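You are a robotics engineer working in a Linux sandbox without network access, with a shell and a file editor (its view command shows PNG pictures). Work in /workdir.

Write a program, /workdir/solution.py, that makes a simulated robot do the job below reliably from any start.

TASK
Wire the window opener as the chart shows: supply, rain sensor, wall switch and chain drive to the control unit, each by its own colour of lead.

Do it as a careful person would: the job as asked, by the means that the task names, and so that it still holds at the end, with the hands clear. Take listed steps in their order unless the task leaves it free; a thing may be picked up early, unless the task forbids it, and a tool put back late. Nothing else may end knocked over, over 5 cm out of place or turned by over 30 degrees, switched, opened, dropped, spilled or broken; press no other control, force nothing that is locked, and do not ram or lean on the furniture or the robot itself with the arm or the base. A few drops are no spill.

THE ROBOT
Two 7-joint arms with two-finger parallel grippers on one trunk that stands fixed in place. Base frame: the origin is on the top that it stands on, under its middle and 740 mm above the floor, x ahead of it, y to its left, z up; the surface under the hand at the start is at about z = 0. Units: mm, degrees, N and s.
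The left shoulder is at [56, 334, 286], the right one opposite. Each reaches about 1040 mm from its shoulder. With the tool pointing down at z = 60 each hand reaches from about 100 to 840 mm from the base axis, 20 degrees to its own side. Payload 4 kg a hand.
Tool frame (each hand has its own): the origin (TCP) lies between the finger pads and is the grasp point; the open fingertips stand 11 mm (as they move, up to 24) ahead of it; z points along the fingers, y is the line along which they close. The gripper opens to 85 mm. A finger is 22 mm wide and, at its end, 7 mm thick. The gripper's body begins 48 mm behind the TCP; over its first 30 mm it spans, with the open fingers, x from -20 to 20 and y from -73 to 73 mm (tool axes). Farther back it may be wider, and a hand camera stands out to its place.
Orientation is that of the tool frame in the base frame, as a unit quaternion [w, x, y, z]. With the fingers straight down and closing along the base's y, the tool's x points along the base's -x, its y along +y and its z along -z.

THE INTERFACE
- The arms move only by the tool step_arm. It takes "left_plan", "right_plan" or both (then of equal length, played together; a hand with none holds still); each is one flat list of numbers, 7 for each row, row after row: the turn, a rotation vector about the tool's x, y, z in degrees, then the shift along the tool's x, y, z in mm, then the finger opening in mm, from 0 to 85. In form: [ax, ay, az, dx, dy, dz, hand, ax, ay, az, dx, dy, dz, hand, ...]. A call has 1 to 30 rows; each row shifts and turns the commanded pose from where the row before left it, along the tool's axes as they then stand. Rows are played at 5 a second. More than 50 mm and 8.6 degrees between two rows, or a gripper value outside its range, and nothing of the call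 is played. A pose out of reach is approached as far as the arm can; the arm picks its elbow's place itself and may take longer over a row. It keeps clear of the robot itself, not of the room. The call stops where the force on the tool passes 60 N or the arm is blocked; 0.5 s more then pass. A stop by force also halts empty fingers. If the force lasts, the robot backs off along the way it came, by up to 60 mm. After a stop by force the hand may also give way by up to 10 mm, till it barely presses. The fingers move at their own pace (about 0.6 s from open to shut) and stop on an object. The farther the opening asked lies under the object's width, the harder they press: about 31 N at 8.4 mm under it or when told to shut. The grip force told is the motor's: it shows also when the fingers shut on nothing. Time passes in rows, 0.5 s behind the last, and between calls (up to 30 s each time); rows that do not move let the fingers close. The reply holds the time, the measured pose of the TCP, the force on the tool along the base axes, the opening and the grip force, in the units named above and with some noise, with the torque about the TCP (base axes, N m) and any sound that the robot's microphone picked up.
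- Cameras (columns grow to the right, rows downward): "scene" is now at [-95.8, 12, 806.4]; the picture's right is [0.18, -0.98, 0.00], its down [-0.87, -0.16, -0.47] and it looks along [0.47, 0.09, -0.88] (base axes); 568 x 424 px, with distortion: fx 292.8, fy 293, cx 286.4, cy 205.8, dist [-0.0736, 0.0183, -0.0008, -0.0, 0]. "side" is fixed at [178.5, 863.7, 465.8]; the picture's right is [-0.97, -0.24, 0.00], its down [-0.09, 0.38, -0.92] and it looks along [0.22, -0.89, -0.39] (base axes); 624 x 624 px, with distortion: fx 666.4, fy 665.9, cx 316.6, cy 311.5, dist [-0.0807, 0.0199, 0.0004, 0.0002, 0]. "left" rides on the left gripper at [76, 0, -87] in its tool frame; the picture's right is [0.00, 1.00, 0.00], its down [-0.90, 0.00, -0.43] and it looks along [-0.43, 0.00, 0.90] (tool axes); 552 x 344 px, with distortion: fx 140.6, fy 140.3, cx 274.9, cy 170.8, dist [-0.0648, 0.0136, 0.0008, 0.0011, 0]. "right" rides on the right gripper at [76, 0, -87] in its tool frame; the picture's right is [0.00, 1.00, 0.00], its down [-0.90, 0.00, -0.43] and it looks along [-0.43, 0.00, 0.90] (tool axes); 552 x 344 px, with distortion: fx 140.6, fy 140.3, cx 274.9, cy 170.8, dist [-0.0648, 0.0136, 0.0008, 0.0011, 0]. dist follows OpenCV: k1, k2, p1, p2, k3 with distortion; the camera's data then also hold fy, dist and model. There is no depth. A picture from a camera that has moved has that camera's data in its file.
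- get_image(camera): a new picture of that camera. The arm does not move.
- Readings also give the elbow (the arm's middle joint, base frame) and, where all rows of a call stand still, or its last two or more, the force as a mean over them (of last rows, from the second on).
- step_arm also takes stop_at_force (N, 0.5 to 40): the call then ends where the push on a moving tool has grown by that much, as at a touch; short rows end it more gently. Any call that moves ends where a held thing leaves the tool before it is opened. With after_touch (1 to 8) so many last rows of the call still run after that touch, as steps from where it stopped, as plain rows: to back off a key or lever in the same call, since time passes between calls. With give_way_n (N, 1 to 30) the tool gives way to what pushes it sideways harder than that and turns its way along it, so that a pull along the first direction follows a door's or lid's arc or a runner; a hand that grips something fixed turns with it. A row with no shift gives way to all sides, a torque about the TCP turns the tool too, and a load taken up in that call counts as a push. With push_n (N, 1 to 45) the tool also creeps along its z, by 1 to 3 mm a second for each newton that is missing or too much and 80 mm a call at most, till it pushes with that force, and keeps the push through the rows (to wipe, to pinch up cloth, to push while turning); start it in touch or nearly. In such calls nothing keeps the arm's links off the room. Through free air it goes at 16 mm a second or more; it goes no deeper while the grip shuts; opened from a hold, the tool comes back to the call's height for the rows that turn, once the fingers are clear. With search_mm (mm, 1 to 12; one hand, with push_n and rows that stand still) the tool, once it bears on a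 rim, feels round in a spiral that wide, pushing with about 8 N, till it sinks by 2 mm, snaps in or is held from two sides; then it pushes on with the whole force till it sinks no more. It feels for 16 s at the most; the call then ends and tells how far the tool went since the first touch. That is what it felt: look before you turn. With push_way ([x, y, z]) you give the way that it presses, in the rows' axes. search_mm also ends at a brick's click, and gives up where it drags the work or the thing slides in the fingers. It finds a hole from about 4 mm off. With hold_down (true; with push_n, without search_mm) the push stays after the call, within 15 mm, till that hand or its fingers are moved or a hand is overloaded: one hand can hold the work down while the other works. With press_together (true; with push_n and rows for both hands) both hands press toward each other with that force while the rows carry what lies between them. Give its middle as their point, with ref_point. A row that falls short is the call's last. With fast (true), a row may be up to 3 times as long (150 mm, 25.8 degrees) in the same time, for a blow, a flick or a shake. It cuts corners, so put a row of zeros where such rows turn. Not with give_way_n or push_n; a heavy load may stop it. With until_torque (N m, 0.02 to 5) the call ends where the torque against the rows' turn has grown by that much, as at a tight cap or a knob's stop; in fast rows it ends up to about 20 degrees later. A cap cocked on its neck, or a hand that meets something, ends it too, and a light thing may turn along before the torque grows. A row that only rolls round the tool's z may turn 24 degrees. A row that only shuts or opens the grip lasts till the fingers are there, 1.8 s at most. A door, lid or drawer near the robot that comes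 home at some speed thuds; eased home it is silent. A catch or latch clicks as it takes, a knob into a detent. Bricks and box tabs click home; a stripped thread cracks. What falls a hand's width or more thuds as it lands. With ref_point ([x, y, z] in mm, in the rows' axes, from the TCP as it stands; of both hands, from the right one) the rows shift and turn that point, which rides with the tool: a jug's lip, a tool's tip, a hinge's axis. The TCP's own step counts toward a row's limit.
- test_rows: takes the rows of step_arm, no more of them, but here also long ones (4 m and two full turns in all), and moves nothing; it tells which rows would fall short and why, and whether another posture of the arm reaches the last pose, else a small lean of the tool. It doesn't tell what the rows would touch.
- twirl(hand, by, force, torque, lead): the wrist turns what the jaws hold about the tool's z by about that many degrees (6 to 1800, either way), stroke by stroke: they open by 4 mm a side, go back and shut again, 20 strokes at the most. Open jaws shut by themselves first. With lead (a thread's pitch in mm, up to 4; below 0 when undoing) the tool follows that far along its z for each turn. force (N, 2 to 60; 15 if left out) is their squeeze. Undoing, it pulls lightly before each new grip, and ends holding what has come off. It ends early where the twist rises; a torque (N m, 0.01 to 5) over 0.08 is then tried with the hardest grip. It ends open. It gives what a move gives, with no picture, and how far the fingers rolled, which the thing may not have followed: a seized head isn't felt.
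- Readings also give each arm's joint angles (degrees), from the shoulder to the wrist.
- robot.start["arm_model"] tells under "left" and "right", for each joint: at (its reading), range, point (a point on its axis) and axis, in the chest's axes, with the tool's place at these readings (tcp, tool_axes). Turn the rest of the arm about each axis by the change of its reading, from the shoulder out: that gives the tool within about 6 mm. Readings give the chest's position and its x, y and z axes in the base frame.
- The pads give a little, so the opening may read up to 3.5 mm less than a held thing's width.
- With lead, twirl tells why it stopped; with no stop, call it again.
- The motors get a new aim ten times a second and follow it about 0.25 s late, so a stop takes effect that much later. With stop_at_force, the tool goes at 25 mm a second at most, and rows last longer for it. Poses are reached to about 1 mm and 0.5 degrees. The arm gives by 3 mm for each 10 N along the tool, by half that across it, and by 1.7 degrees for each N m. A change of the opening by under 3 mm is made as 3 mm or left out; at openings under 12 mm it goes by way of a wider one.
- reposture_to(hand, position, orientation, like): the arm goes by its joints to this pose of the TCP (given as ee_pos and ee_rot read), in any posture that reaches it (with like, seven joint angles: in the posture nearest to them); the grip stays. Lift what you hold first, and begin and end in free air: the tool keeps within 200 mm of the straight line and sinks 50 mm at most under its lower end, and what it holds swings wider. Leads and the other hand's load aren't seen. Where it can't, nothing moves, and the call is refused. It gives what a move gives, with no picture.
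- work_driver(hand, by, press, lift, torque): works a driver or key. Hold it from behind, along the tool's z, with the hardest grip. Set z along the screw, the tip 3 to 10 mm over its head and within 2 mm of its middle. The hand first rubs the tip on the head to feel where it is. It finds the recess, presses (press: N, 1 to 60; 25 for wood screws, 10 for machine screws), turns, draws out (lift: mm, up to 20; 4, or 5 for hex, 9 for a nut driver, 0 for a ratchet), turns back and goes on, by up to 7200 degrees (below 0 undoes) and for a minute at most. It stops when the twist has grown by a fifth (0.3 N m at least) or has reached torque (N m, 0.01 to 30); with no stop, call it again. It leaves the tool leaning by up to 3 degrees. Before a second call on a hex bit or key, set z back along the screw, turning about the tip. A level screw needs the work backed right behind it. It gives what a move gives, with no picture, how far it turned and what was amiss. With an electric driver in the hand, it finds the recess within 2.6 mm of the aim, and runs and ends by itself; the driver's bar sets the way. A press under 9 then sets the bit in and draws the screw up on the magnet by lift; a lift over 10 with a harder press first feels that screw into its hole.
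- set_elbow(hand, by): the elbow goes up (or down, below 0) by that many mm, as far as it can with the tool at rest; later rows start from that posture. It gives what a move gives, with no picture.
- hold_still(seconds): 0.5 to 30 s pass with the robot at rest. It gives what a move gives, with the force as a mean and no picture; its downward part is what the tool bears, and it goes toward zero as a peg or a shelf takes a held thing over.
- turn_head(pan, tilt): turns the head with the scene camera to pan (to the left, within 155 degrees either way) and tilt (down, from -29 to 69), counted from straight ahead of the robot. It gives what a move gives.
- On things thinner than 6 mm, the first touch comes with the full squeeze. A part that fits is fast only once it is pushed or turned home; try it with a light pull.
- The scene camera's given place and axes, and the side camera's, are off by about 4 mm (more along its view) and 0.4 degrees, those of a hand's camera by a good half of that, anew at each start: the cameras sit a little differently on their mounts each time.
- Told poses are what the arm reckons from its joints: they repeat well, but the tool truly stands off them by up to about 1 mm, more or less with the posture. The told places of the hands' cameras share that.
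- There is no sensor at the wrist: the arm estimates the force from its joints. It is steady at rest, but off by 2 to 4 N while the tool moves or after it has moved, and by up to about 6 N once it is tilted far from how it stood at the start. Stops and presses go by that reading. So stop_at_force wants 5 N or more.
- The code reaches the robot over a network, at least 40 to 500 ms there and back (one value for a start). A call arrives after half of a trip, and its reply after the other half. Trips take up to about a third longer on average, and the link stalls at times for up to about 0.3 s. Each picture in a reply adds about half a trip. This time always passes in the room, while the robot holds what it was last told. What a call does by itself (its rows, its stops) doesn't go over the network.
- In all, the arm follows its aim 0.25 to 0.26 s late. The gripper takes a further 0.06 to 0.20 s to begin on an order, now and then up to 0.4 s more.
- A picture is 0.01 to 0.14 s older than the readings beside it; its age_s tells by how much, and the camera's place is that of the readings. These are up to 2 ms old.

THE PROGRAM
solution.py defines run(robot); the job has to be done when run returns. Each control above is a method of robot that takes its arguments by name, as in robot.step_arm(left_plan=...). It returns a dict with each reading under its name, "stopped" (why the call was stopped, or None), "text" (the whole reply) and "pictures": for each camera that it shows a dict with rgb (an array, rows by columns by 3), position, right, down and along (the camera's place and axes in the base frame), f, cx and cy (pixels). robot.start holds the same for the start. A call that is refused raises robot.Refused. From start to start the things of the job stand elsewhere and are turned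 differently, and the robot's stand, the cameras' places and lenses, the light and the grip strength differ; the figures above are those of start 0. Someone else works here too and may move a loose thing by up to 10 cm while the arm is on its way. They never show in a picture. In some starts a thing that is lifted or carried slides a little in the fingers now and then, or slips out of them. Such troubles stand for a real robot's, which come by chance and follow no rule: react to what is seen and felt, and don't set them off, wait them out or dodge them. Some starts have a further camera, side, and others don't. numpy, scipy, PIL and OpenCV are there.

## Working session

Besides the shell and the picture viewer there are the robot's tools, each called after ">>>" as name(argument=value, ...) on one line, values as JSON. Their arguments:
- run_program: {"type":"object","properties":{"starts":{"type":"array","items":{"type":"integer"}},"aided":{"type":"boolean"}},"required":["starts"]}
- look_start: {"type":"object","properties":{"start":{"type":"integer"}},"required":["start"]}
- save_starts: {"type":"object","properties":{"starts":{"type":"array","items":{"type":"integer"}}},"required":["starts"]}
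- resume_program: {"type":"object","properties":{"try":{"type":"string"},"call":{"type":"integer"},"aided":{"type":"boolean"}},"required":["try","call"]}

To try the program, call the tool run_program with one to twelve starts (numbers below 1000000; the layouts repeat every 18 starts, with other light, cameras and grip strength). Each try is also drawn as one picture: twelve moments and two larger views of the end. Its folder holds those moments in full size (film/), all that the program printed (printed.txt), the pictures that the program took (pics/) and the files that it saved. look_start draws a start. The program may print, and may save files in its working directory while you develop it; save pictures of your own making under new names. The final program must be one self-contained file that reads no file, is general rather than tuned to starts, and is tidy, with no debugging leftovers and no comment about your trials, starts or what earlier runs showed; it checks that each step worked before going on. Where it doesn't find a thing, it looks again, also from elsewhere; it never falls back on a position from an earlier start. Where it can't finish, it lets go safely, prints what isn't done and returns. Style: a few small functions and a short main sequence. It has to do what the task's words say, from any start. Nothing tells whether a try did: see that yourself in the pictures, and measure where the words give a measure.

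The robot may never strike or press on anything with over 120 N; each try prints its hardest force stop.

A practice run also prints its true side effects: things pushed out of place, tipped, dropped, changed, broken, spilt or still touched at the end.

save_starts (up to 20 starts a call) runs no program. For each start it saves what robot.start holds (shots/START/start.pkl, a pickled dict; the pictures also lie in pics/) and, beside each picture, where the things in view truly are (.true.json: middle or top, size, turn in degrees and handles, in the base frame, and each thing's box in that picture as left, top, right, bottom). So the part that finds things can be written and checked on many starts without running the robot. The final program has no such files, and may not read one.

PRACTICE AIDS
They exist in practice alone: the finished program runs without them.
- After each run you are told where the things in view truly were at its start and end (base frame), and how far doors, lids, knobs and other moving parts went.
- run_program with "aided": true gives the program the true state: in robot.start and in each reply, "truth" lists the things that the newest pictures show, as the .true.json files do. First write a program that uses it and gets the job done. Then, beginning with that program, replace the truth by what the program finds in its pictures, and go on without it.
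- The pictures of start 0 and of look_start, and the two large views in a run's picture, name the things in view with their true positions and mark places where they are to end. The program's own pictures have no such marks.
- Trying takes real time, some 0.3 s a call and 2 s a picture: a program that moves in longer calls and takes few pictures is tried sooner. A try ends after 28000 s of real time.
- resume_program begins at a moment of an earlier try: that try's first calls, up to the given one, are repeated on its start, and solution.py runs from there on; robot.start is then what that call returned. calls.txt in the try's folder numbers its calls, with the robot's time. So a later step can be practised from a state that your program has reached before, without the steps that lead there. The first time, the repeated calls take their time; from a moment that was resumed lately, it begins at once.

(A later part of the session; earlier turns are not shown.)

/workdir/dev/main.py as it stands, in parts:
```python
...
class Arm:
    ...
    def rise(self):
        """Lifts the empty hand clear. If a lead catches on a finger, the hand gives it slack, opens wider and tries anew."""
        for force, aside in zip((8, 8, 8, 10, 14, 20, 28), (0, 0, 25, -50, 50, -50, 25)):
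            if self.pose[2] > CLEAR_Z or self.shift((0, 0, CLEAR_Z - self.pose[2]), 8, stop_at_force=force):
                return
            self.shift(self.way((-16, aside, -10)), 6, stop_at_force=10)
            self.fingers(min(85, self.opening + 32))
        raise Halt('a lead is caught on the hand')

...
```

```bash
cd /workdir/dev; python3 sm.py 025_start103 | cut -c1-200; grep -v '^# plugs\|get_i [lr]\|^# plan\|^# clut' ../runs/025_start103/log.txt | awk '/^# pick/{p=1} /get_i scene/{p=0} p' | cut -c1-170 | sed 's/step_ //; s/stop_at_force//; s/stops so far: [0-9]//' | grep -v "g2[34]\.\|g29\|g3[078]\."
```

```text
== 025_start103
   1 wall s r [-194  -28  124] -4,0,r0,t12,o24 in[ 6  0 21] mv23 g14.9/8.4 F24 q1.28 ! in row 5 (right): the arm was blocked press press press ! in row 7 (right): the held thing left the tool <yellow 
  52 chain  r [-160 -159   90] -8,0,r0,t0,o24 in[-6  0 20] mv1 g15.2/0.0 F6 q1.32 sweep12 press press press <black lead: the plug did not snap in> press press
  92 chain  r [ -31 -253    7] -4,0,r0,t12,o24 in[ 3 -1 26] mv3 g16.4/14.9 F17 q1.10 q1.15 q1.18 snap press
 126 MOTOR  l [-208 -162   85] -4,180,r0,t-12,o24 in[-3 -1 21] mv1 g14.9/14.9 F13 q1.25 snap press
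 150  <8>
# pick (right,G(-4,0,r0,t12,o24,d19.7),[-194. -27.5 123.8],.) -> G(-4,0,r0,t12,o24,d20.6)
12 t438 r n18 [377.8 -149.9 84.4 0.1 -0. 12.4] F[2 0 0] g15.2 in[6.3 0.1 23.3] 
13 t440 r n3 [379. -150.7 57.8 0.1 -0.1 11.9] F[0 -2 3] g15.2 in[5.5 0.3 22.4]
14 t441 r n2 [398.9 -150.8 58.2 -0.3 0.1 11.9] F[2 0 2] g15.2 in[5.5 0.2 22.8] 
15 t442 r n1 [398.8 -150.8 58.1 -0.3 0.1 11.9] F[2 0 2] g15.2 in[5.6 0.2 22.8]
16 t446 r n23 [407.6 -150.1 57.4 -0.1 0.2 11.4] F[1 1 3] g14.9 in[6. -0. 23.]  stopped in row 16 (right): force
17 t447 r n5 [407.8 -149.8 57. -0.3 0.2 12.1] F[-4 2 1] g14.9 in[5.6 0.2 22.7]
18 t449 r n5 [409.9 -150. 57.4 0.2 -0.3 11.7] F[-9 0 7] g14.9 in[5.5 -0.1 23. ]
19 t450 r n5 [410. -150. 57.4 0.2 -0.3 11.6] F[-14 0 6] g14.9 in[5.5 -0.1 23. ]
20 t452 r n5 [410.8 -149.8 57.4 -0.1 -0.1 11.3] F[-18 1 6] g14.9 in[6. 0.1 22. ]
21 t454 r n5 [411.4 -149.8 57.6 -0.2 -0.1 11.5] F[-23 -1 7] g14.9 in[6.3 0.1 22.3]
22 t455 r n5 [411.4 -149.9 57.6 -0.1 -0.1 11.5] F[-23 -1 6] g14.9 in[6.3 0. 22.3]
23 t457 r n5 [412.2 -150. 57.7 0.1 -0.1 11.3] F[-23 0 5] g14.9 in[5.6 -0. 22.2]
24 t459 r n5 [412.5 -149.9 57.8 0.1 -0.4 11.1] F[-22 -1 4] g14.9 in[6.3 -0. 22.4]
25 t460 r n5 [412.5 -150. 57.8 0.2 -0. 11.4] F[-21 0 5] g14.9 in[6.2 0. 22.5]
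26 t462 r n5 [412.6 -149.9 57.9 -0.2 0.1 11.1] F[0 2 2] g14.9 in[6.2 0.1 22.5]  / stopped in row 5 (right): the arm was blocked
# press (right,[417.5 -150.4 58.2 0. 0. 12. ],[0.2 -1.6 2.9]) -> 23.2
27 t464 r n2 [412.6 -149.9 57.9 -0.2 0.1 11.1] F[1 1 1] g21.7 in[5.2 0.1 22.3] 
28 t465 r n5 [388.3 -149.8 58.1 0.3 0.3 12.2] F[1 0 1] g21.7 in[28.5 0.5 27.7]  
29 t466 r n1 [388.7 -149.9 58. 0.2 0.3 12.2] F[1 0 1] g21.7 in[28.1 0.3 27.5] 
30 t468 r n2 [388.3 -149.9 60.8 0.3 0.3 12.3] F[-2 0 8] g0.0 in[27.9 0.4 30.4] 
31 t468 r n1 [388.3 -149.9 60.8 0.3 0.3 12.3] F[-2 0 8] g0.0 in[27.9 0.4 30.4] 
# press (right,[396.5 -150.4 58.2 0. 0. 12. ],[-2. -0.4 7.9]) -> 0
# press_from_behind (right,G(-4,0,r0,t12,o24,d20.6),wall switch) -> 0
32 t470 r n12 [370.8 -150.5 57.6 0.3 0.3 12.2] F[3 1 2] g0.0 in[44.7 -0.2 30.7]  / stopped in row 7 (right): the held thing left the tool
yellow lead: the plug did not snap in
38 t492 l n2 [387.6 -149.4 135. 0.1 0.2 12.1] F[0 0 0] g21.7 in[12.2 1. 102.8] 
39 t496 l n16 [388.1 -149.8 56.3 0.1 -0.2 12.1] F[1 0 1] g21.7 in[28.1 0.2 25.7]  
40 t497 l n1 [388.1 -149.9 56.6 0.1 -0.2 12.1] F[1 0 1] g21.7 in[28.1 0.1 26. ] 
41 t498 l n2 [387.6 -150.3 56.6 -0. -0.3 11.9] F[-1 -1 1] g8.4 in[28.6 -0.4 26.1] 
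42 t500 l n5 [387.9 -150.4 56.6 0. 0.3 11.6] F[-6 1 2] g8.4 in[28.5 -0.3 25.9] 
43 t501 l n5 [388. -150.4 55.9 0. 0.2 11.8] F[-12 0 3] g8.4 in[28.4 -0.3 25.3] 
44 t503 l n5 [388.6 -150.5 56.1 -0. -0.1 11.5] F[-15 0 2] g8.4 in[28.9 -0.5 25.4] 
45 t504 l n5 [389.1 -150.7 56.2 -0.1 -0.1 11.6] F[-20 1 3] g8.4 in[28.4 -0.8 25.4] 
46 t506 l n5 [393.4 -150. 57.4 0.1 0.2 12.2] F[-20 1 3] g8.4 in[28.8 0.2 26. ] heard: snap / 
47 t507 l n4 [393.1 -149.7 57.3 0.3 -0.3 13. ] F[-6 -2 0] g8.4 in[28.7 0.4 26.4] 
# press (left,[396.4 -149.5 57.3 0.1 0. 12. ],[-0.6 -1.1 0.9]) -> 19.59578135942228
# press_from_behind (left,G(-4,0,r0,t12,o24,d19.7),wall switch) -> 19.59578135942228
# recheck (wall switch) -> None
# pick (right,G(-8,0,r0,t0,o24,d17.5),[-160. -159. 90.],.) -> G(-8,0,r0,t0,o24,d20.3)
64 t551 r n13 [382.9 -255.2 83.1 0.1 0.1 -0.1] F[2 1 1] g15.2 in[-6.9 -0.2 19.1]  
65 t553 r n3 [383. -254.7 59. 0.2 0.1 -0.1] F[2 0 1] g15.2 in[-6. 0.3 20. ] 
66 t554 r n2 [402.5 -255.8 58.1 -0.3 -0.3 0.3] F[0 2 1] g15.2 in[-6.6 0.1 20.1]  
67 t555 r n1 [402.5 -255.7 58.3 -0.3 -0.3 0.5] F[0 2 1] g15.2 in[-6.7 0.2 19.2] 
68 t559 r n19 [419.9 -255.8 58. -0.3 -0.3 0.5] F[0 1 0] g15.2 in[-6.1 0.1 19. ]  
69 t561 r n5 [422.7 -255.1 57.6 0.2 0.1 -0.2] F[-3 1 2] g15.2 in[-6.6 -0.1 19.6] 
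70 t562 r n1 [422.2 -255.1 57.6 0.2 0.1 0. ] F[0 1 2] g15.2 in[-6.2 -0.1 19.6] 
# press (right,[417.8 -255.4 58.3 0. 0. 0. ],[2. 0.3 1. ]) -> 5.1
71 t563 r n2 [421.8 -255.4 57.7 0.2 0.1 0. ] F[-1 1 2] g22.0 
72 t565 r n6 [392.6 -255.5 58.7 0.2 0.1 0. ] F[1 2 2] g22.0  
73 t566 r n1 [392.7 -255.6 58.6 0.2 0.1 0. ] F[1 2 2] g22.0 
74 t567 r n2 [392.7 -255.7 58.6 -0.3 0.1 -0. ] F[1 2 2] g0.0 in[15.2 -17.7 47.6] 
75 t568 r n1 [392.7 -255.6 58.6 -0.3 0.1 -0. ] F[1 2 2] g0.0 in[15.2 -17.6 47.6] 
# press (right,[400.8 -255.4 58.3 0. 0. 0. ],[1.3 1.5 1.5]) -> 0
# press_from_behind (right,G(-8,0,r0,t0,o24,d20.3),chain drive) -> 0
76 t571 r n11 [362.9 -255.5 58.7 -0.3 0.1 -0. ] F[1 1 0] g0.0 in[45. -17.7 47.7] 
black lead: the plug did not snap in
81 t588 l n2 [389.8 -254.6 134.4 0.2 -0.1 12.2] F[0 0 1] g22.0 
82 t592 l n16 [387.5 -254.1 57.2 0. 0.5 12.2] F[1 -1 2] g22.0  
83 t593 l n1 [387.5 -254. 57.2 0.2 0.4 12.2] F[1 -1 2] g22.0 
84 t594 l n1 [388.8 -255.1 57.5 0.2 -0.1 11.7] F[0 0 1] g22.0  
85 t595 l n1 [389. -254.9 57.3 0.2 -0.1 11.7] F[0 0 2] g22.0 
86 t596 l n2 [389. -254.9 57.4 -0.4 -0.1 11.7] F[1 -1 1] g0.0 in[9.1 -17.1 49.2] 
87 t597 l n1 [389. -254.9 57.3 -0.4 -0.1 11.7] F[1 -1 1] g0.0 in[9.1 -17.1 49.1] 
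# press (left,[396.6 -254.5 57.3 0.1 0. 12. ],[0.7 -0.6 0.8]) -> 0
# press_from_behind (left,G(-4,0,r0,t12,o24,d19.7),chain drive) -> 0
# recheck (chain drive) -> None
# pick (right,G(-4,0,r0,t12,o24,d19.7),[-31.4 -252.7 6.9],.) -> G(-4,0,r0,t12,o24,d22.8)
112 t648 r n3 [382. -255. 84.6 -0.2 -0.1 11.9] F[-1 0 1] g15.2 in[3.2 -0.1 23.8]  
113 t649 r n3 [381.9 -255.4 60.3 -0.2 -0.1 11.9] F[1 1 2] g15.2 in[3.3 -0.5 23.5] 
114 t650 r n3 [402.5 -255.4 60.4 0.3 -0.1 11.9] F[1 1 1] g14.9 in[3.7 0.6 23.7]  
115 t651 r n1 [402.3 -255.3 60.6 0.3 -0.1 12. ] F[1 1 1] g14.9 in[2.8 -0.3 23.7] 
116 t656 r n19 [411.6 -255.3 59.6 0.5 -0. 11.6] F[-1 -1 0] g14.9 in[3.7 -0.3 23.8]   / stopped in row 19 (right): force
117 t657 r n5 [411.5 -255.1 59.5 0.2 0.1 11.9] F[-7 1 2] g14.9 in[3.7 -0. 23.8] 
118 t659 r n5 [411.7 -255.2 59.5 0.1 0.2 11.8] F[-13 3 4] g14.9 in[3.5 -0.1 23.7] 
119 t661 r n5 [412.6 -255. 59.7 0.2 -0.1 11.4] F[-17 2 4] g14.9 in[2.8 -0. 23.7] 
120 t662 r n5 [416.5 -254.8 59.7 -0.3 -0.3 11.8] F[-17 1 3] g14.9 in[2.7 0. 23.8] heard: snap / 
121 t663 r n3 [416.2 -254.9 59.4 -0.3 -0.2 12.5] F[-4 0 -2] g14.9 in[2.8 -0. 23.6] 
# press (right,[417.1 -255.4 60.3 0. 0. 12. ],[1.1 1.1 2.3]) -> 17.8
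# insert (right,G(-4,0,r0,t12,o24,d22.8),chain drive) -> None
# pick (left,G(-4,180,r0,t-12,o24,d19.7),[-207.8 -162.4 85. ],.) -> G(-4,180,r0,t-12,o24,d20.6)
137 t706 l n16 [382.2 -56.8 83.2 -179.9 0.4 -12.1] F[0 0 1] g14.9 in[-3.4 -0.1 21.4]  
138 t707 l n3 [381.2 -56.2 57.5 -179.8 -0.1 -12. ] F[0 0 1] g14.9 in[-3.3 0.1 21.7] 
139 t709 l n3 [402.2 -56. 57.9 -179.8 -0.1 -12. ] F[-1 0 1] g14.9 in[-3.5 -0.1 21.1]  
140 t710 l n1 [402.2 -56.1 58.2 -179.8 -0.1 -12. ] F[-1 0 1] g14.9 in[-3.4 0. 21.4] 
141 t714 l n18 [412.7 -56.9 58.1 179.8 -0.3 -11.7] F[-1 -1 0] g14.9 in[-4. -0.2 21.4]   / stopped in row 18 (left): force
142 t716 l n5 [412.6 -57.1 58. -179.7 0.1 -11.9] F[-7 0 2] g14.9 in[-4.1 0.1 21.3] 
143 t717 l n5 [412.8 -56.9 58.2 180. 0.1 -11.5] F[-13 1 3] g14.9 in[-4. -0.1 21.4] 
144 t719 l n5 [416.5 -56.8 58.2 180. 0. -11.7] F[-12 -2 0] g14.9 in[-4.2 -0.2 21.5] heard: snap / 
145 t720 l n3 [416.3 -56.8 58. 180. 0.1 -12.1] F[-3 -3 -2] g14.9 in[-4.3 -0.2 21.4] 
# press (left,[417. -56.4 58.2 180.1 0. -12. ],[-0.2 -0.4 0.7]) -> 12.798060643287595
# insert (left,G(-4,180,r0,t-12,o24,d20.6),MOTOR) -> None
```

```bash
cd /workdir/dev; wc -l main.py; sed -n 1,330p main.py
```

```text
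886 main.py
"""Wires the window opener: each device to the control unit, by the lead that the chart gives it.

Lengths are in mm, angles in degrees. A place is (x, y, yaw) on the table. A pose is
(x, y, z, yaw, roll, tilt) of a hand: at zero angles its fingers point down and its camera is ahead.
"""
from collections import Counter, namedtuple
from contextlib import suppress
from functools import cache
from itertools import product

import cv2
import numpy as np
from scipy.optimize import least_squares
from scipy.spatial.transform import Rotation

# The devices are screwed down in one row. Its frame has the origin under the middle of the control
# unit's socket face, x into that face and y to the left. A box is its low and its high corner.
DEVICES = [((0, 245, 0), (105, 325, 73)),       # supply
           ((0, 140, 0), (76, 200, 72)),        # rain sensor
           ((0, -96, 0), (120, 96, 92)),        # control unit
           ((0, -198, 0), (66, -132, 74)),      # wall switch
           ((0, -418, 0), (42, -236, 69))]      # chain drive
CHAIN = ((0, -395, 0), (42, -350, 115))
CHART = ((150, -210, 0), (300, 210, 410))
MAST = ((-70, -55, 0), (75, 55, 250))           # in the base frame
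PLUG = ((-14, -7.5, -7.5), (14, 7.5, 7.5))      # its body; the pin points along x

Socket = namedtuple('Socket', 'name colour y pin')
SOCKETS = [Socket('supply', 'red', 285, 10), Socket('POWER', 'red', 72, 10),
           Socket('rain sensor', 'blue', 170, 14), Socket('RAIN', 'blue', 24, 14),
           Socket('wall switch', 'yellow', -165, 14), Socket('SWITCH', 'yellow', -24, 14),
           Socket('chain drive', 'black', -270, 10), Socket('MOTOR', 'black', -72, 10)]
SOCKET_Z, LYING_Z, TRAVEL_Z, CLEAR_Z = 38, 7.5, 135, 250
FINGERTIP, WRIST = 24, 310                      # ahead of and behind the TCP
PLAIN_MATCH = 1.2                               # of a plug that lies flat and in full view
GIVE = .5                                       # mm that the arm yields for each newton of a push

# A hold on a plug: how far ahead of its middle, the hand's angles to it, the fingers' opening
# beforehand, and how far ahead of the TCP the plug's axis lies.
Grip = namedtuple('Grip', 'along flip roll tilt opening depth')
Plug = namedtuple('Plug', 'place match')
Way = namedtuple('Way', 'arm grip onward')      # onward: the grip at the socket, if it can go there at once


class Setback(Exception):
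    """A step that didn't work and can be tried anew."""


class NoPlug(Setback):
    """No loose plug of a lead is to be seen."""


class Halt(Exception):
    """Something that ends the job."""


# ---------------------------------------------------------------- geometry

def grid(*axes):
    return np.stack(np.meshgrid(*axes, indexing='ij'), -1).reshape(-1, len(axes)).astype(float)


def filling(box, counts=(2, 2, 2), inset=0):
    return grid(*[np.linspace(low + inset, high - inset, n) for low, high, n in zip(*box, counts)])


def wrap(angle):
    return (angle + 180) % 360 - 180


def placed(places, points):
    """Takes points from the frame of a place, or of many places, to the base frame."""
    x, y, yaw = np.moveaxis(np.asarray(places, float)[..., None], -2, 0)
    u, v, z = np.reshape(points, (-1, 3)).T
    c, s = np.cos(np.radians(yaw)), np.sin(np.radians(yaw))
    return np.stack([x + c * u - s * v, y + s * u + c * v, z + 0 * x], -1)


def within(place, points):
    """Takes points from the base frame to the frame of a place."""
    return placed((0, 0, -place[2]), np.subtract(points, (place[0], place[1], 0)))


def place_from(frame, place):
    return np.r_[placed(frame, (place[0], place[1], 0))[0, :2], place[2] + frame[2]]


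def seated_box(socket):
    return (-42, socket.y - 7.5, SOCKET_Z - 7.5), (0, socket.y + 7.5, SOCKET_Z + 7.5)


def axes(pose):
    return Rotation.from_euler('ZXY', (pose[3], pose[4], -pose[5]), degrees=True).as_matrix() * (1, -1, -1)


def at_height(pose, z):
    return np.r_[pose[:2], z, pose[3:]]


def outline(pose, opening):
    """Points on the outside of the gripper."""
    h = opening / 2
    tiers = [(11, h + 7, FINGERTIP), (11, h + 8, -10), (20, h + 14, -18), (14, h + 33, -22),
             (14, h / 2 + 52, -43), (20, 30, -48), (14, 70, -65), (40, 40, -80)]
    corners = np.linspace(tiers[:-1], tiers[1:], 4).reshape(-1, 1, 3)
    return pose[:3] + (corners * grid([-1, 0, 1], np.linspace(-1, 1, 9), [1])).reshape(-1, 3) @ axes(pose).T


def holding(grip, place, z):
    """The hand's pose when the plug that it holds is at this place and height."""
    pose = np.r_[placed(place, (grip.along, 0, z))[0], place[2] + grip.flip, grip.roll, grip.tilt]
    pose[:3] -= grip.depth * axes(pose)[:, 2]
    return pose


def low_grip(along, flip, roll, tilt, opening):
    """The grip on a lying plug that has the fingertips just clear of the table."""
    x, y, z = np.abs(axes((0, 0, 0, 0, roll, tilt))[2])
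    tips = 1 + 11 * x + (opening / 2 + 7) * y
    return Grip(along, flip, roll, tilt, opening, FINGERTIP + (tips - LYING_Z) / z)


def ranked_grips():
    """Grips with their costs: on the plug, on the cable behind it and, last, askew on either."""
    rolls, tilts = (0, 8, -8, 16, -16, 20, -20, 24, -24, 28, -28), (12, 22, 32, 0, -12, -22, -32)
    grips = [low_grip(*choice) for choice in (
        *product((-4, -8, 0, 8, 16, -16, -26), (0, 180), rolls, tilts, (24, 21)),
        *product((-38, -50), (0, 180), [0], (12, 0, -12), [24]),
        *product((0, -22, -38, -50), (45, -45, 135, -135), (0, 8, -8), tilts, [38]))]
    return [(abs(g.along + 4) / 4 + abs(g.flip) / 60 + abs(g.roll) / 2.5 + abs(g.tilt - (-12 if abs(g.flip) > 90 else 12)) / 6
             + abs(g.opening - 24) / 2 + max(g.depth - 24, 0) + 8 * (g.along < -30) + 8 * bool(g.flip % 180), g)
            for g in grips if g.depth + abs(g.roll) / 8 < (30 if g.along > -20 else 25 if g.along > -30 else 22)]


def entries(along, opening, clutter):
    """Where the open fingers may come down to slide along a plug to their grip, with costs, the best first."""
    return sorted((clutter(at, opening) + abs(at - along) / 15 + (at < along), at) for at in (along, *range(-52, 45, 8)))


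def apart(place, points):
    return np.linalg.norm(np.reshape(points, (-1, 2)) - place[:2], axis=1)


def snagged(place, along, snags):
    return sum(apart(placed(place, (along, 0, 0))[0], snags) < 9)


def intrusion(place, points, radius):
    return radius - apart(place, points).min(initial=radius)


# ---------------------------------------------------------------- seeing

def ramp(value, low, high):
    return np.clip((value - low) / (high - low), 0, 1).astype(np.float32)


class View:
    """A picture and its camera; mount corrects the camera's place and axes."""

    def __init__(self, picture, mount=np.zeros(6)):
        self.picture, self.mount = picture, mount
        self.rgb = np.asarray(picture['rgb'], np.float32)

    def project(self, points):
        p = self.picture
        local = (points - p['position']) @ np.stack([p['right'], p['down'], p['along']], 1) - self.mount[:3]
        local = local @ Rotation.from_rotvec(self.mount[3:], degrees=True).as_matrix()
        x, y = np.moveaxis(np.clip(local[..., :2] / np.maximum(local[..., 2:], 1), -4, 4), -1, 0)
        k1, k2, p1, p2, k3 = p['dist']
        r = x * x + y * y
        gain = 1 + r * (k1 + r * (k2 + r * k3))
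        return np.stack([p['cx'] + p['f'] * (x * gain + 2 * p1 * x * y + p2 * (r + 2 * x * x)),
                         p['cy'] + p['fy'] * (y * gain + 2 * p2 * x * y + p1 * (r + 2 * y * y))], -1)

    def sample(self, image, points):
        return cv2.remap(image, self.project(points).astype(np.float32), None, cv2.INTER_LINEAR)

    def blank(self, image, points):
        """Clears the part of an image that a convex thing covers."""
        hull = cv2.convexHull(np.rint(self.project(points)).astype(np.int32))
        cv2.fillConvexPoly(image, hull, 0)
        cv2.polylines(image, [hull], True, 0, 2)

    def uncovered(self, things):
        """An image of where the picture is not taken up by any of these convex things."""
        image = np.ones(self.rgb.shape[:2], np.float32)
        for points in things:
            points = points[(points - self.picture['position']) @ self.picture['along'] > 10]
            if len(points):
                self.blank(image, points)
        return image

    def colours(self, table):
        """Red, green, blue and brightness, relative to the table's at the given points."""
        seen = self.sample(self.rgb, table[None])[0]
        seen = seen[seen.sum(1) >= np.median(seen.sum(1)[seen.sum(1) > 0])]
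        relative = self.rgb / np.median(seen, 0)
        return *np.moveaxis(relative, -1, 0), relative.max(-1) + .02


def score(view, parts, places):
    """How well a model matches at each place. Its parts are (image, points, weight)."""
    return np.concatenate([
        sum(weight * view.sample(image, placed(some, points)).mean(1) for image, points, weight in parts)
        for some in np.array_split(places, 1 + len(places) // 10000)])


def refine(view, parts, place, step):
    for scale in (1, 1, .5, .25, .12):
        places = place + grid(*[range(-2, 3)] * 3) * step * scale
        scores = score(view, parts, places)
        place = places[scores.argmax()]
    return place, scores.max()


def find_row(view):
    """The place of the row of devices, told by their colours and edges, or None."""
    r, g, b, bright = view.colours(grid(range(150, 500, 10), range(-250, 250, 10), [0]))
    dark = 1 - ramp(bright, .3, .6)
    blue = ramp((np.maximum(g, b) - r) / bright, .25, .5) * (1 - dark)
    table = (1 - ramp(np.abs(b - r) / bright, .06, .18)) * (1 - dark)
    grey = (1 - table) * (1 - dark) * (1 - blue)
    supply, sensor, *others = [filling(box, (3, 3, 2), 4) for box in DEVICES]
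    parts = [(dark, supply, 1), (blue, sensor, 1), (grey, np.vstack(others), 1),
             (table, grid([-12, -60], range(-400, 330, 45), [0]), 1)]
    places = grid(range(250, 800, 25), range(-350, 350, 25), range(-120, 121, 8))
    fits = [refine(view, parts, place, (8, 8, 2)) for place in places[np.argsort(-score(view, parts, places))[:8]]]
    row, quality = max(fits, key=lambda fit: fit[1])
    slopes = np.gradient(cv2.GaussianBlur(np.log(view.rgb + 20), (0, 0), 1), axis=(0, 1))
    rims = np.vstack([filling(((x0, y0, top), (x1, y1, top)), counts)
                      for (x0, y0, _), (x1, y1, top) in DEVICES for counts in ((2, 14, 1), (10, 2, 1))])
    parts.append((np.sqrt(np.hypot(*slopes).mean(-1)), rims, 20))
    return refine(view, parts, row, (4, 4, .8))[0] if quality > 2.8 else None


def dark_dots(view):
    """The pixels of small dark spots that have a brighter ring all round."""
    grey = cv2.GaussianBlur(np.log(view.rgb.mean(-1) + 20), (0, 0), .8)
    ring = cv2.circle(np.zeros((11, 11), np.uint8), (5, 5), 5, 1)
    depth = cv2.erode(grey, ring) - grey
    alone = depth > .6 * (cv2.dilate(grey, ring) - grey)
    dots = []
    for y, x in np.argwhere(alone & (depth > .07) & (depth == cv2.dilate(depth, np.ones((5, 5))))):
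        patch = cv2.getRectSubPix(grey, (7, 7), (float(x), float(y)))
        m = cv2.moments(np.maximum(grey[y, x] + .6 * depth[y, x] - patch, 0))
        dots.append((x - 3 + m['m10'] / m['m00'], y - 3 + m['m01'] / m['m00']))
    return np.array(dots or [(0, 0)])


def fit_sockets(views, row):
    """Fits the row's place and a hand camera's mount to the holes; also counts the holes that fit."""
    holes = [(0, socket.y, SOCKET_Z) for socket in SOCKETS]
    dots = [dark_dots(view) for view in views]

    def misses(place, mount):
        out = []
        for view, seen in zip(views, dots):
            view.mount = mount
            pixels = view.project(placed(place, holes))
            out.append(pixels - seen[np.linalg.norm(pixels[..., None, :] - seen, axis=-1).argmin(-1)])
        return np.concatenate(out, -2)

    places = row + grid(range(-24, 25, 3), range(-24, 25, 3), [-1, 0, 1])
    fit = np.r_[places[np.exp(-(misses(places, np.zeros(6)) ** 2).sum(-1) / 60).sum(-1).argmax()], np.zeros(6)]
    for gate in (12, 3, 1.2):
        near = np.linalg.norm(misses(fit[:3], fit[3:]), axis=-1) < gate
        fit = least_squares(lambda x: np.r_[misses(x[:3], x[3:])[near].ravel(), .1 * x[3:6], x[6:]],
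                            fit, loss='soft_l1', f_scale=.5).x
    return fit[:3], fit[3:], near.sum()


def lead_maps(view, row):
    """For each colour of lead, an image of its tint: 0 or less off the lead, 1 or more where it fills the pixel."""
    table = placed(row, grid(range(-320, 0, 4), range(-400, 400, 4), [0]))
    work = np.vstack([table, placed(row, grid([-22, -14], range(-290, 310, 3), [SOCKET_Z]))])
    r, g, b, bright = view.colours(table)
    ground = np.minimum(cv2.morphologyEx(bright, cv2.MORPH_CLOSE, np.ones((31, 31))), 1)
    tints = {'red': r - g, 'blue': b - g, 'yellow': np.minimum(r, g) - b}
    tints['black'] = (ground - bright) * (1 - ramp(np.maximum.reduce(list(tints.values())) / ground, .05, .2))
    maps = {}
    for colour, tint in tints.items():
        tint = cv2.GaussianBlur(tint / np.maximum(ground, .4), (0, 0), .6)
        if colour == 'black':
            maps[colour] = (tint - .3) / .42
        else:
            maps[colour] = (tint / max(view.sample(tint, work[None]).max(), .3) - .2) / .55
    return maps


class Overhead(View):
    """The table in front of the row as from straight above, in the row's frame and at 1 mm a pixel.

    It holds what all its views agree on, so that cables in the air drop out, while a part that is
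    covered in one view is filled in from the others.
    """
    TABLE = grid(range(-420, 0), range(-480, 480), [LYING_Z])

    def __init__(self):
        self.seen, self.possible, self.tints = {}, {}, {}

    def project(self, points):
        return (points - self.TABLE[0])[..., 1::-1]

    def add(self, view, row, seated, hands):
        tints = lead_maps(view, row)
        maps = {colour: ramp(tint, 0, 1) for colour, tint in tints.items()}
        coloured = maps['red'] + maps['blue'] + maps['yellow']
        points = placed(row, self.TABLE).reshape(420, -1, 3)
        rays = view.picture['position'] - points
        steep = ramp(rays[..., 2] / np.linalg.norm(rays, axis=-1), .55, .6)
        for colour, image in maps.items():
            boxes = DEVICES + [CHAIN] + [seated_box(socket) for socket in seated if socket.colour == colour]
            uncovered = view.uncovered([placed(row, filling(box, inset=-3)) for box in boxes] + [filling(MAST)] + hands)
            crossed = np.clip(2 * (coloured - image * (colour != 'black')), 0, 1)
            bridged = np.minimum(cv2.morphologyEx(image, cv2.MORPH_CLOSE, np.ones((7, 7))), crossed)
            seen = steep * view.sample(uncovered * np.maximum(image, bridged), points)
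            absent = steep * view.sample(uncovered * (1 - np.maximum(image, cv2.dilate(crossed, np.ones((5, 5))))), points)
            self.tints[colour] = view.sample(tints[colour], points)
            self.seen[colour] = np.maximum(self.seen.get(colour, 0), seen)
            self.possible[colour] = np.minimum(self.possible.get(colour, 1), 1 - absent)

    def lead(self, colour):
        return np.minimum(self.seen[colour], self.possible[colour])

    def things(self):
        """An image of all the leads. Shadows are dark too, so of the black one only its darkest parts and its plugs count."""
        free = 1 - ramp(self.seen['black'], .6, .9)
        for plug in self.plugs('black'):
            if plug.match > .85:
```

```bash
cd /workdir/dev; sed -n 330,620p main.py
```

```text
            if plug.match > .85:
                self.blank(free, placed(plug.place, filling(PLUG)))
        return 1 - free + self.seen['red'] + self.seen['blue'] + self.seen['yellow']

    def clutter(self, things, place, snags):
        """A measure of what is in the way of the open fingers beside a plug: these things and earlier snags."""
        self.blank(things, placed(place, filling(PLUG, inset=-2)))

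        @cache
        def measure(along, opening):
            sides = opening / 2 + np.arange(-1, 11, 1.5)
            seen = self.sample(things, placed(place, grid(np.arange(-14, 14.5, 2) + along, np.r_[sides, -sides], [0]))[None])
            return 14 * ramp(np.percentile(seen, 97), .2, .5) + 20 * seen.mean() + 2 * snagged(place, along, snags)

        return measure

    def plugs(self, colour, middle=(-190, 0), span=(190, 440)):
        """Up to two plugs of a colour that lie on a part of the table."""
        image = self.lead(colour)
        spots = grid(*[np.arange(m - s, m + s, 4) for m, s in zip(middle, span)], [0])
        body, tail = filling(PLUG, (8, 5, 1), 1.5), grid(range(-30, -14, 3), [0], [0])
        beside = np.vstack([grid([-10, -3, 4, 11], [-12, 12], [0]), grid([-21, -28], [-9, 9], [0])])
        parts = [(image, body, 1), (image, tail, .4), (image, grid([18, 22], [-6, 0, 6], [0]), -.5), (image, beside, -.5)]
        found = []
        for _ in range(2):
            spots = spots[self.sample(image, spots[:, None] + grid([-4, 4], [-4, 4], [0])).mean(1) > .3]
            if not len(spots):
                break
            places = (spots[:, None] + grid([0], [0], range(0, 360, 20))).reshape(-1, 3)
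            place, match = max((refine(self, parts, place, (1.5, 1.5, 5)) for place in places[np.argsort(-score(self, parts, places))[:8]]),
                               key=lambda fit: fit[1])
            if match > .6:
                found.append(Plug(np.r_[place[:2], wrap(place[2])], match))
            self.blank(image, placed(place, np.vstack([filling(PLUG, inset=-1), tail])))
        return found

    def cable(self, colour, place):
        """Follows the cable away from a plug; returns places on it that point back, the near and clear ones first."""
        ridges = cv2.morphologyEx(self.tints[colour], cv2.MORPH_TOPHAT, cv2.getStructuringElement(cv2.MORPH_ELLIPSE, (19, 19)))
        line = [(ramp(ridges, .05, .35), grid(range(0, 10, 2), [-1, 0, 1], [0]), 1)]
        turns = grid([0], [0], range(-30, 31, 6))
        paths, gains = grid(place[:1], place[1:2], range(0, 360, 10))[:, None], np.zeros(36)
        for _ in range(16):
            steps = (paths[:, -1, None] + turns).reshape(-1, 3)
            steps[:, :2] = placed(steps, (-10, 0, 0))[:, 0, :2]
            gains = (gains[:, None] - (turns[:, 2] / 80) ** 2).ravel() + score(self, line, steps)
            order = np.argsort(-gains)
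            best = order[np.sort(np.unique(steps[order] // (2, 2, 10), axis=0, return_index=True)[1])[:2000]]
            paths, gains = np.hstack([paths[best // len(turns)], steps[best, None]]), gains[best]
        spots = paths[0, 5:-2]
        beside = [(self.things(), grid(range(-12, 13, 4), [-24, -18, -12, -8, 8, 12, 18, 24], [0]), 1)]
        return spots[np.argsort(.02 * np.arange(len(spots)) + 2 * score(self, beside, spots) - .2 * score(self, line, spots))]


def looks_empty(view, row, socket):
    """Whether a socket has no plug of its colour standing out from it."""
    parts = [(ramp(lead_maps(view, row)[socket.colour], 0, 1), grid(range(-44, -14, 4), [socket.y], [SOCKET_Z]), 1)]
    return score(view, parts, np.array([place_from(row, (0, y, 0)) for y in range(-8, 9, 2)])).max() < .25


# ---------------------------------------------------------------- moving

class Arm:
    """One arm: its latest readings, its moves and its own measure of where the row is."""

    def __init__(self, robot, name):
        self.robot, self.name = robot, name
        self.shoulder = np.add(robot.start['arm_model'][name]['point'][1], robot.start['chest position'])
        self.row, self.mount, self.home = None, np.zeros(6), None
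        self.snapped = self.popped = False
        self.read(robot.start)
        self.opening = min(85, self.gap)

    def read(self, reply):
        w, x, y, z = reply[self.name + '_ee_rot']
        turn = Rotation.from_matrix(Rotation.from_quat((x, y, z, w)).as_matrix() * (1, -1, -1))
        self.pose = np.r_[reply[self.name + '_ee_pos'], turn.as_euler('ZXY', degrees=True) * (1, 1, -1)]
        self.force, self.gap = np.array(reply[self.name + '_ft_force']), reply[self.name + '_finger_gap']
        self.joints = np.array(reply[self.name + '_joint angles'])
        self.snapped |= 'snap' in reply['text']
        self.popped |= 'pop' in reply['text']
        self.sank = 'it sank' in reply['text']
        return not reply['stopped']

    def play(self, rows, **options):
        """Plays rows; tells whether they ran to their end."""
        return all(self.read(self.robot.step_arm(**{self.name + '_plan': np.ravel(rows[i:i + 30]).tolist()}, **options))
                   for i in range(0, len(rows), 30))

    def reach(self, pose):
        """The wrist's distance from the shoulder and its bearing from there."""
        line = pose[:3] - WRIST * axes(pose)[:, 2] - self.shoulder
        return np.linalg.norm(line), np.degrees(np.arctan2(line[1], line[0]))

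    def reaches(self, pose):
        distance, bearing = self.reach(pose)
        return 272 < distance < 705 and abs(wrap(pose[3] - bearing)) < 150

    def unwound(self, pose):
        """The same pose, with the yaw counted so that the wrist's roll stays within its range."""
        bearing = self.reach(pose)[1]
        return np.r_[pose[:3], bearing + wrap(pose[3] - bearing), pose[4:]]

    def rows(self, start, end, step):
        count = 1 + int(max(np.linalg.norm((end - start)[:3]) / step, np.linalg.norm((end - start)[3:]) / 7))
        poses = np.linspace(start, end, count + 1)
        return [[*Rotation.from_matrix(axes(a).T @ axes(b)).as_rotvec(degrees=True), *(b - a)[:3] @ axes(a), self.opening]
                for a, b in zip(poses, poses[1:])]

    def shift(self, by, step=40, **options):
        return self.play(self.rows(self.pose, self.pose + np.r_[by, 0, 0, 0], step), **options)

    def move(self, pose, step=40, **options):
        return self.play(self.rows(self.unwound(self.pose), self.unwound(pose), step), **options)

    def pause(self):
        self.play([[0] * 6 + [self.opening]])

    def settle(self, pose, step=40, **options):
        """Moves to a pose and trims the hand onto it."""
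        for _ in range(3):
            self.move(pose, step, **options)
            self.pause()
            error = np.abs(np.r_[pose[:3] - self.pose[:3], wrap(pose[3:] - self.pose[3:])]).max()
            if error < .8:
                return
        if error > 2.5:
            raise Setback('the hand did not get to its pose')

    def fingers(self, opening):
        self.opening = opening
        self.play([[0] * 6 + [opening]] * 2)

    def holds_plug(self):
        return 13 < self.gap < 17.5

    def rise(self):
        """Lifts the empty hand clear. If a lead catches on a finger, the hand gives it slack, opens wider and tries anew."""
        for force, aside in zip((8, 8, 8, 10, 14, 20, 28), (0, 0, 25, -50, 50, -50, 25)):
            if self.pose[2] > CLEAR_Z or self.shift((0, 0, CLEAR_Z - self.pose[2]), 8, stop_at_force=force):
                return
            self.shift(self.way((-16, aside, -10)), 6, stop_at_force=10)
            self.fingers(min(85, self.opening + 32))
        raise Halt('a lead is caught on the hand')

    def park(self):
        """Lets go and goes to its home above and beside the work, with the elbow up and the wrist mid-range."""
        if self.opening == 0:
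            self.fingers(24)
        self.rise()
        self.opening = 30
        self.move(self.home)
        if abs(self.joints[2]) > 45 or self.joints[1] < -20 or abs(self.joints[6]) > 60:
            self.reposture()

    def reposture(self):
        x, y, z, w = Rotation.from_matrix(axes(self.home)).as_quat()
        try:
            self.read(self.robot.reposture_to(hand=self.name, position=self.home[:3].tolist(), orientation=[w, x, y, z],
                                              like=[-np.sign(self.shoulder[1]) * self.home[3], 12, 0, 75, 0, 95, 0]))
        except self.robot.Refused:
            self.move(self.home)

    def way(self, vector):
        """Takes a direction from the row's frame to the base frame."""
        return placed((0, 0, self.row[2]), vector)[0]

    def hovering(self, x, y, z, yaw=0, tilt=0):
        """The pose at these coordinates of the row's frame."""
        return np.r_[placed(self.row, (x, y, z))[0], self.row[2] + yaw, 0, tilt]

    def look_from(self, pose):
        self.move(pose)
        self.pause()
        return View(self.robot.get_image(camera=self.name)['pictures'][self.name], self.mount)


# ---------------------------------------------------------------- the job

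class Bench:
    """The row of devices, the arms that can work at it and the sockets that have their plugs."""

    def __init__(self, robot):
        self.robot, self.row, self.sight, self.plugs = robot, None, None, {}
        self.hands = self.arms = [Arm(robot, 'left'), Arm(robot, 'right')]
        self.grips, self.moved = ranked_grips(), Counter()
        self.seated, self.refused, self.doubted = set(), set(), set()
        self.snags, self.phantoms = [], []      # where a grip failed, and where a closer look found no plug

    def look(self):
        return View(self.robot.get_image(camera='scene')['pictures']['scene'])

    def locate_row(self):
        self.row = find_row(View(self.robot.start['pictures']['scene']))
        for pan, tilt in product((0, 25, -25), (58, 45)):
            if self.row is None:
                self.robot.turn_head(pan=pan, tilt=tilt)
                self.row = find_row(self.look())
        if self.row is None:
            raise Halt('the devices were not found')
        self.arms = [arm for arm in self.hands if within(self.row, arm.shoulder)[0, 0] < 0]

    def clear_view(self):
        """Takes both hands home, turns the head to the work and finds the row in that view."""
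        for arm in self.hands:
            outward = np.sign(arm.shoulder[1])
            homes = [np.r_[placed((*arm.shoulder[:2], yaw), (380, 0, 430))[0], yaw, 0, 0] for yaw in (22 * outward, -22 * outward)]
            arm.home = next((home for home in homes if within(self.row, home[:3])[0, 0] < CHART[0][0]), homes[0])
            arm.opening = 30
            arm.shift((0, 0, max(0, 380 - arm.pose[2])))
            arm.shift(arm.home[:3] - arm.pose[:3])
            if arm in self.arms:
                arm.reposture()
        x, y, _ = placed(self.row, (-120, 0, 0))[0]
        self.robot.turn_head(pan=float(np.degrees(np.arctan2(y, x + 100))), tilt=60)
        row = find_row(self.look())
        self.row = self.row if row is None else row

    def survey(self, arm):
        """Measures the row with a hand's camera, from opposite sides so that its mount's error shows."""
        views, arm.row = [], self.row
        for x, z in ((-105, 70), (-125, 55)):
            for turn, y in product((80, -80), (140, 0, -140)):
                pose = np.r_[placed(self.row, (x, np.sign(turn) * y - 20, z))[0], self.row[2] + turn, 0, 15]
                if arm.reaches(pose):
                    if arm.pose[2] > TRAVEL_Z:
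                        arm.move(at_height(pose, TRAVEL_Z))
                    views.append(arm.look_from(pose))
            row, mount, holes = fit_sockets(views, self.row) if views else (None, None, 0)
            if holes >= 10:
                arm.row, arm.mount = row, mount
                break
        arm.park()
        return holes >= 10

    def measure_row(self):
        self.arms = [arm for arm in self.arms if self.survey(arm)]
        if not self.arms:
            raise Halt('the sockets were not found')

    def note(self, sight, view, row):
        sight.add(view, row, self.seated, [outline(arm.pose, arm.opening) for arm in self.hands])

    def fits(self, arm, pose, opening):
        """Whether the arm reaches a pose and can come down to it with room round the gripper."""
        if not arm.reaches(pose):
            return False
        points, fixed = outline(pose, opening), [*DEVICES, CHAIN, CHART, *map(seated_box, self.seated)]
        for boxes, local in ((fixed, within(arm.row, points)), ([MAST], points)):
            low, high = np.moveaxis(boxes, 1, 0)[:, :, None]
            if np.all((local < high + 2) & (local > (low - 2) * (1, 1, 0) - (0, 0, 99)), -1).any():
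                return False
        return True

    def on_table(self, arm, grip, place):
        return holding(grip, place_from(arm.row, place), LYING_Z)

    def at_socket(self, arm, grip, socket, short=0):
        """The hand's pose with the held plug's body so far short of the socket's face."""
        return holding(grip, place_from(arm.row, (PLUG[0][0] - short, socket.y, 0)), SOCKET_Z)

    def socket_grip(self, arm, grip, socket):
        """The grip, rolled about the pin so that it can push the plug home, or None."""
        if -8 <= grip.along <= 0 and abs(grip.roll) <= 20 and grip.opening < 30:
            for rolled in (grip._replace(roll=roll) for roll in (0, 12, -12, 24, -24) if abs(roll - grip.roll) <= 32):
                if (self.fits(arm, self.at_socket(arm, rolled, socket), 26)
                        and arm.reaches(self.at_socket(arm, rolled, socket, 40))):
                    return rolled

    def plan(self, arms, place, socket, clutter=lambda along, opening: 0):
        """The way to take a lying plug, if possible one that goes straight on to the socket, or None."""
        stretch = {arm: .004 * arm.reach(self.at_socket(arm, PLAIN_GRIP, socket))[0] for arm in arms}
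        hindrance = {(along, opening): entries(along, opening, clutter)[0][0] + .2 * clutter(along, opening)
                     + 4 * snagged(place, along, self.snags)
                     for along, opening in {(grip.along, grip.opening) for _, grip in self.grips}}
        options = [(cost + stretch[arm] + hindrance[grip.along, grip.opening], arm, grip)
                   for arm, (cost, grip) in product(arms, self.grips)]
        fallback, limit = None, np.inf
        for cost, arm, grip in sorted(options, key=lambda option: option[0]):
            if cost < limit and self.fits(arm, self.on_table(arm, grip, place), grip.opening):
                way = Way(arm, grip, self.socket_grip(arm, grip, socket))
                if way.onward:
                    return way
                fallback, limit = fallback or way, min(limit, cost + 7 + 4 * self.moved[socket])
        return fallback

    def free_spot(self, arm, grip, origin, near, socket):
        """The pose that lays the held plug down near a place, where it is easy to take to its socket."""
        spots = near + np.vstack([grid(range(-210, 121, 15), range(-180, 181, 15), [-near[2] * turn]) for turn in (0, .3, .6, 1)])
        spots = spots[(-270 < spots[:, 0]) & (spots[:, 0] < -62)]
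        things = self.sight.things() - .5 * self.sight.seen[socket.colour] * (socket.colour != 'black')
```

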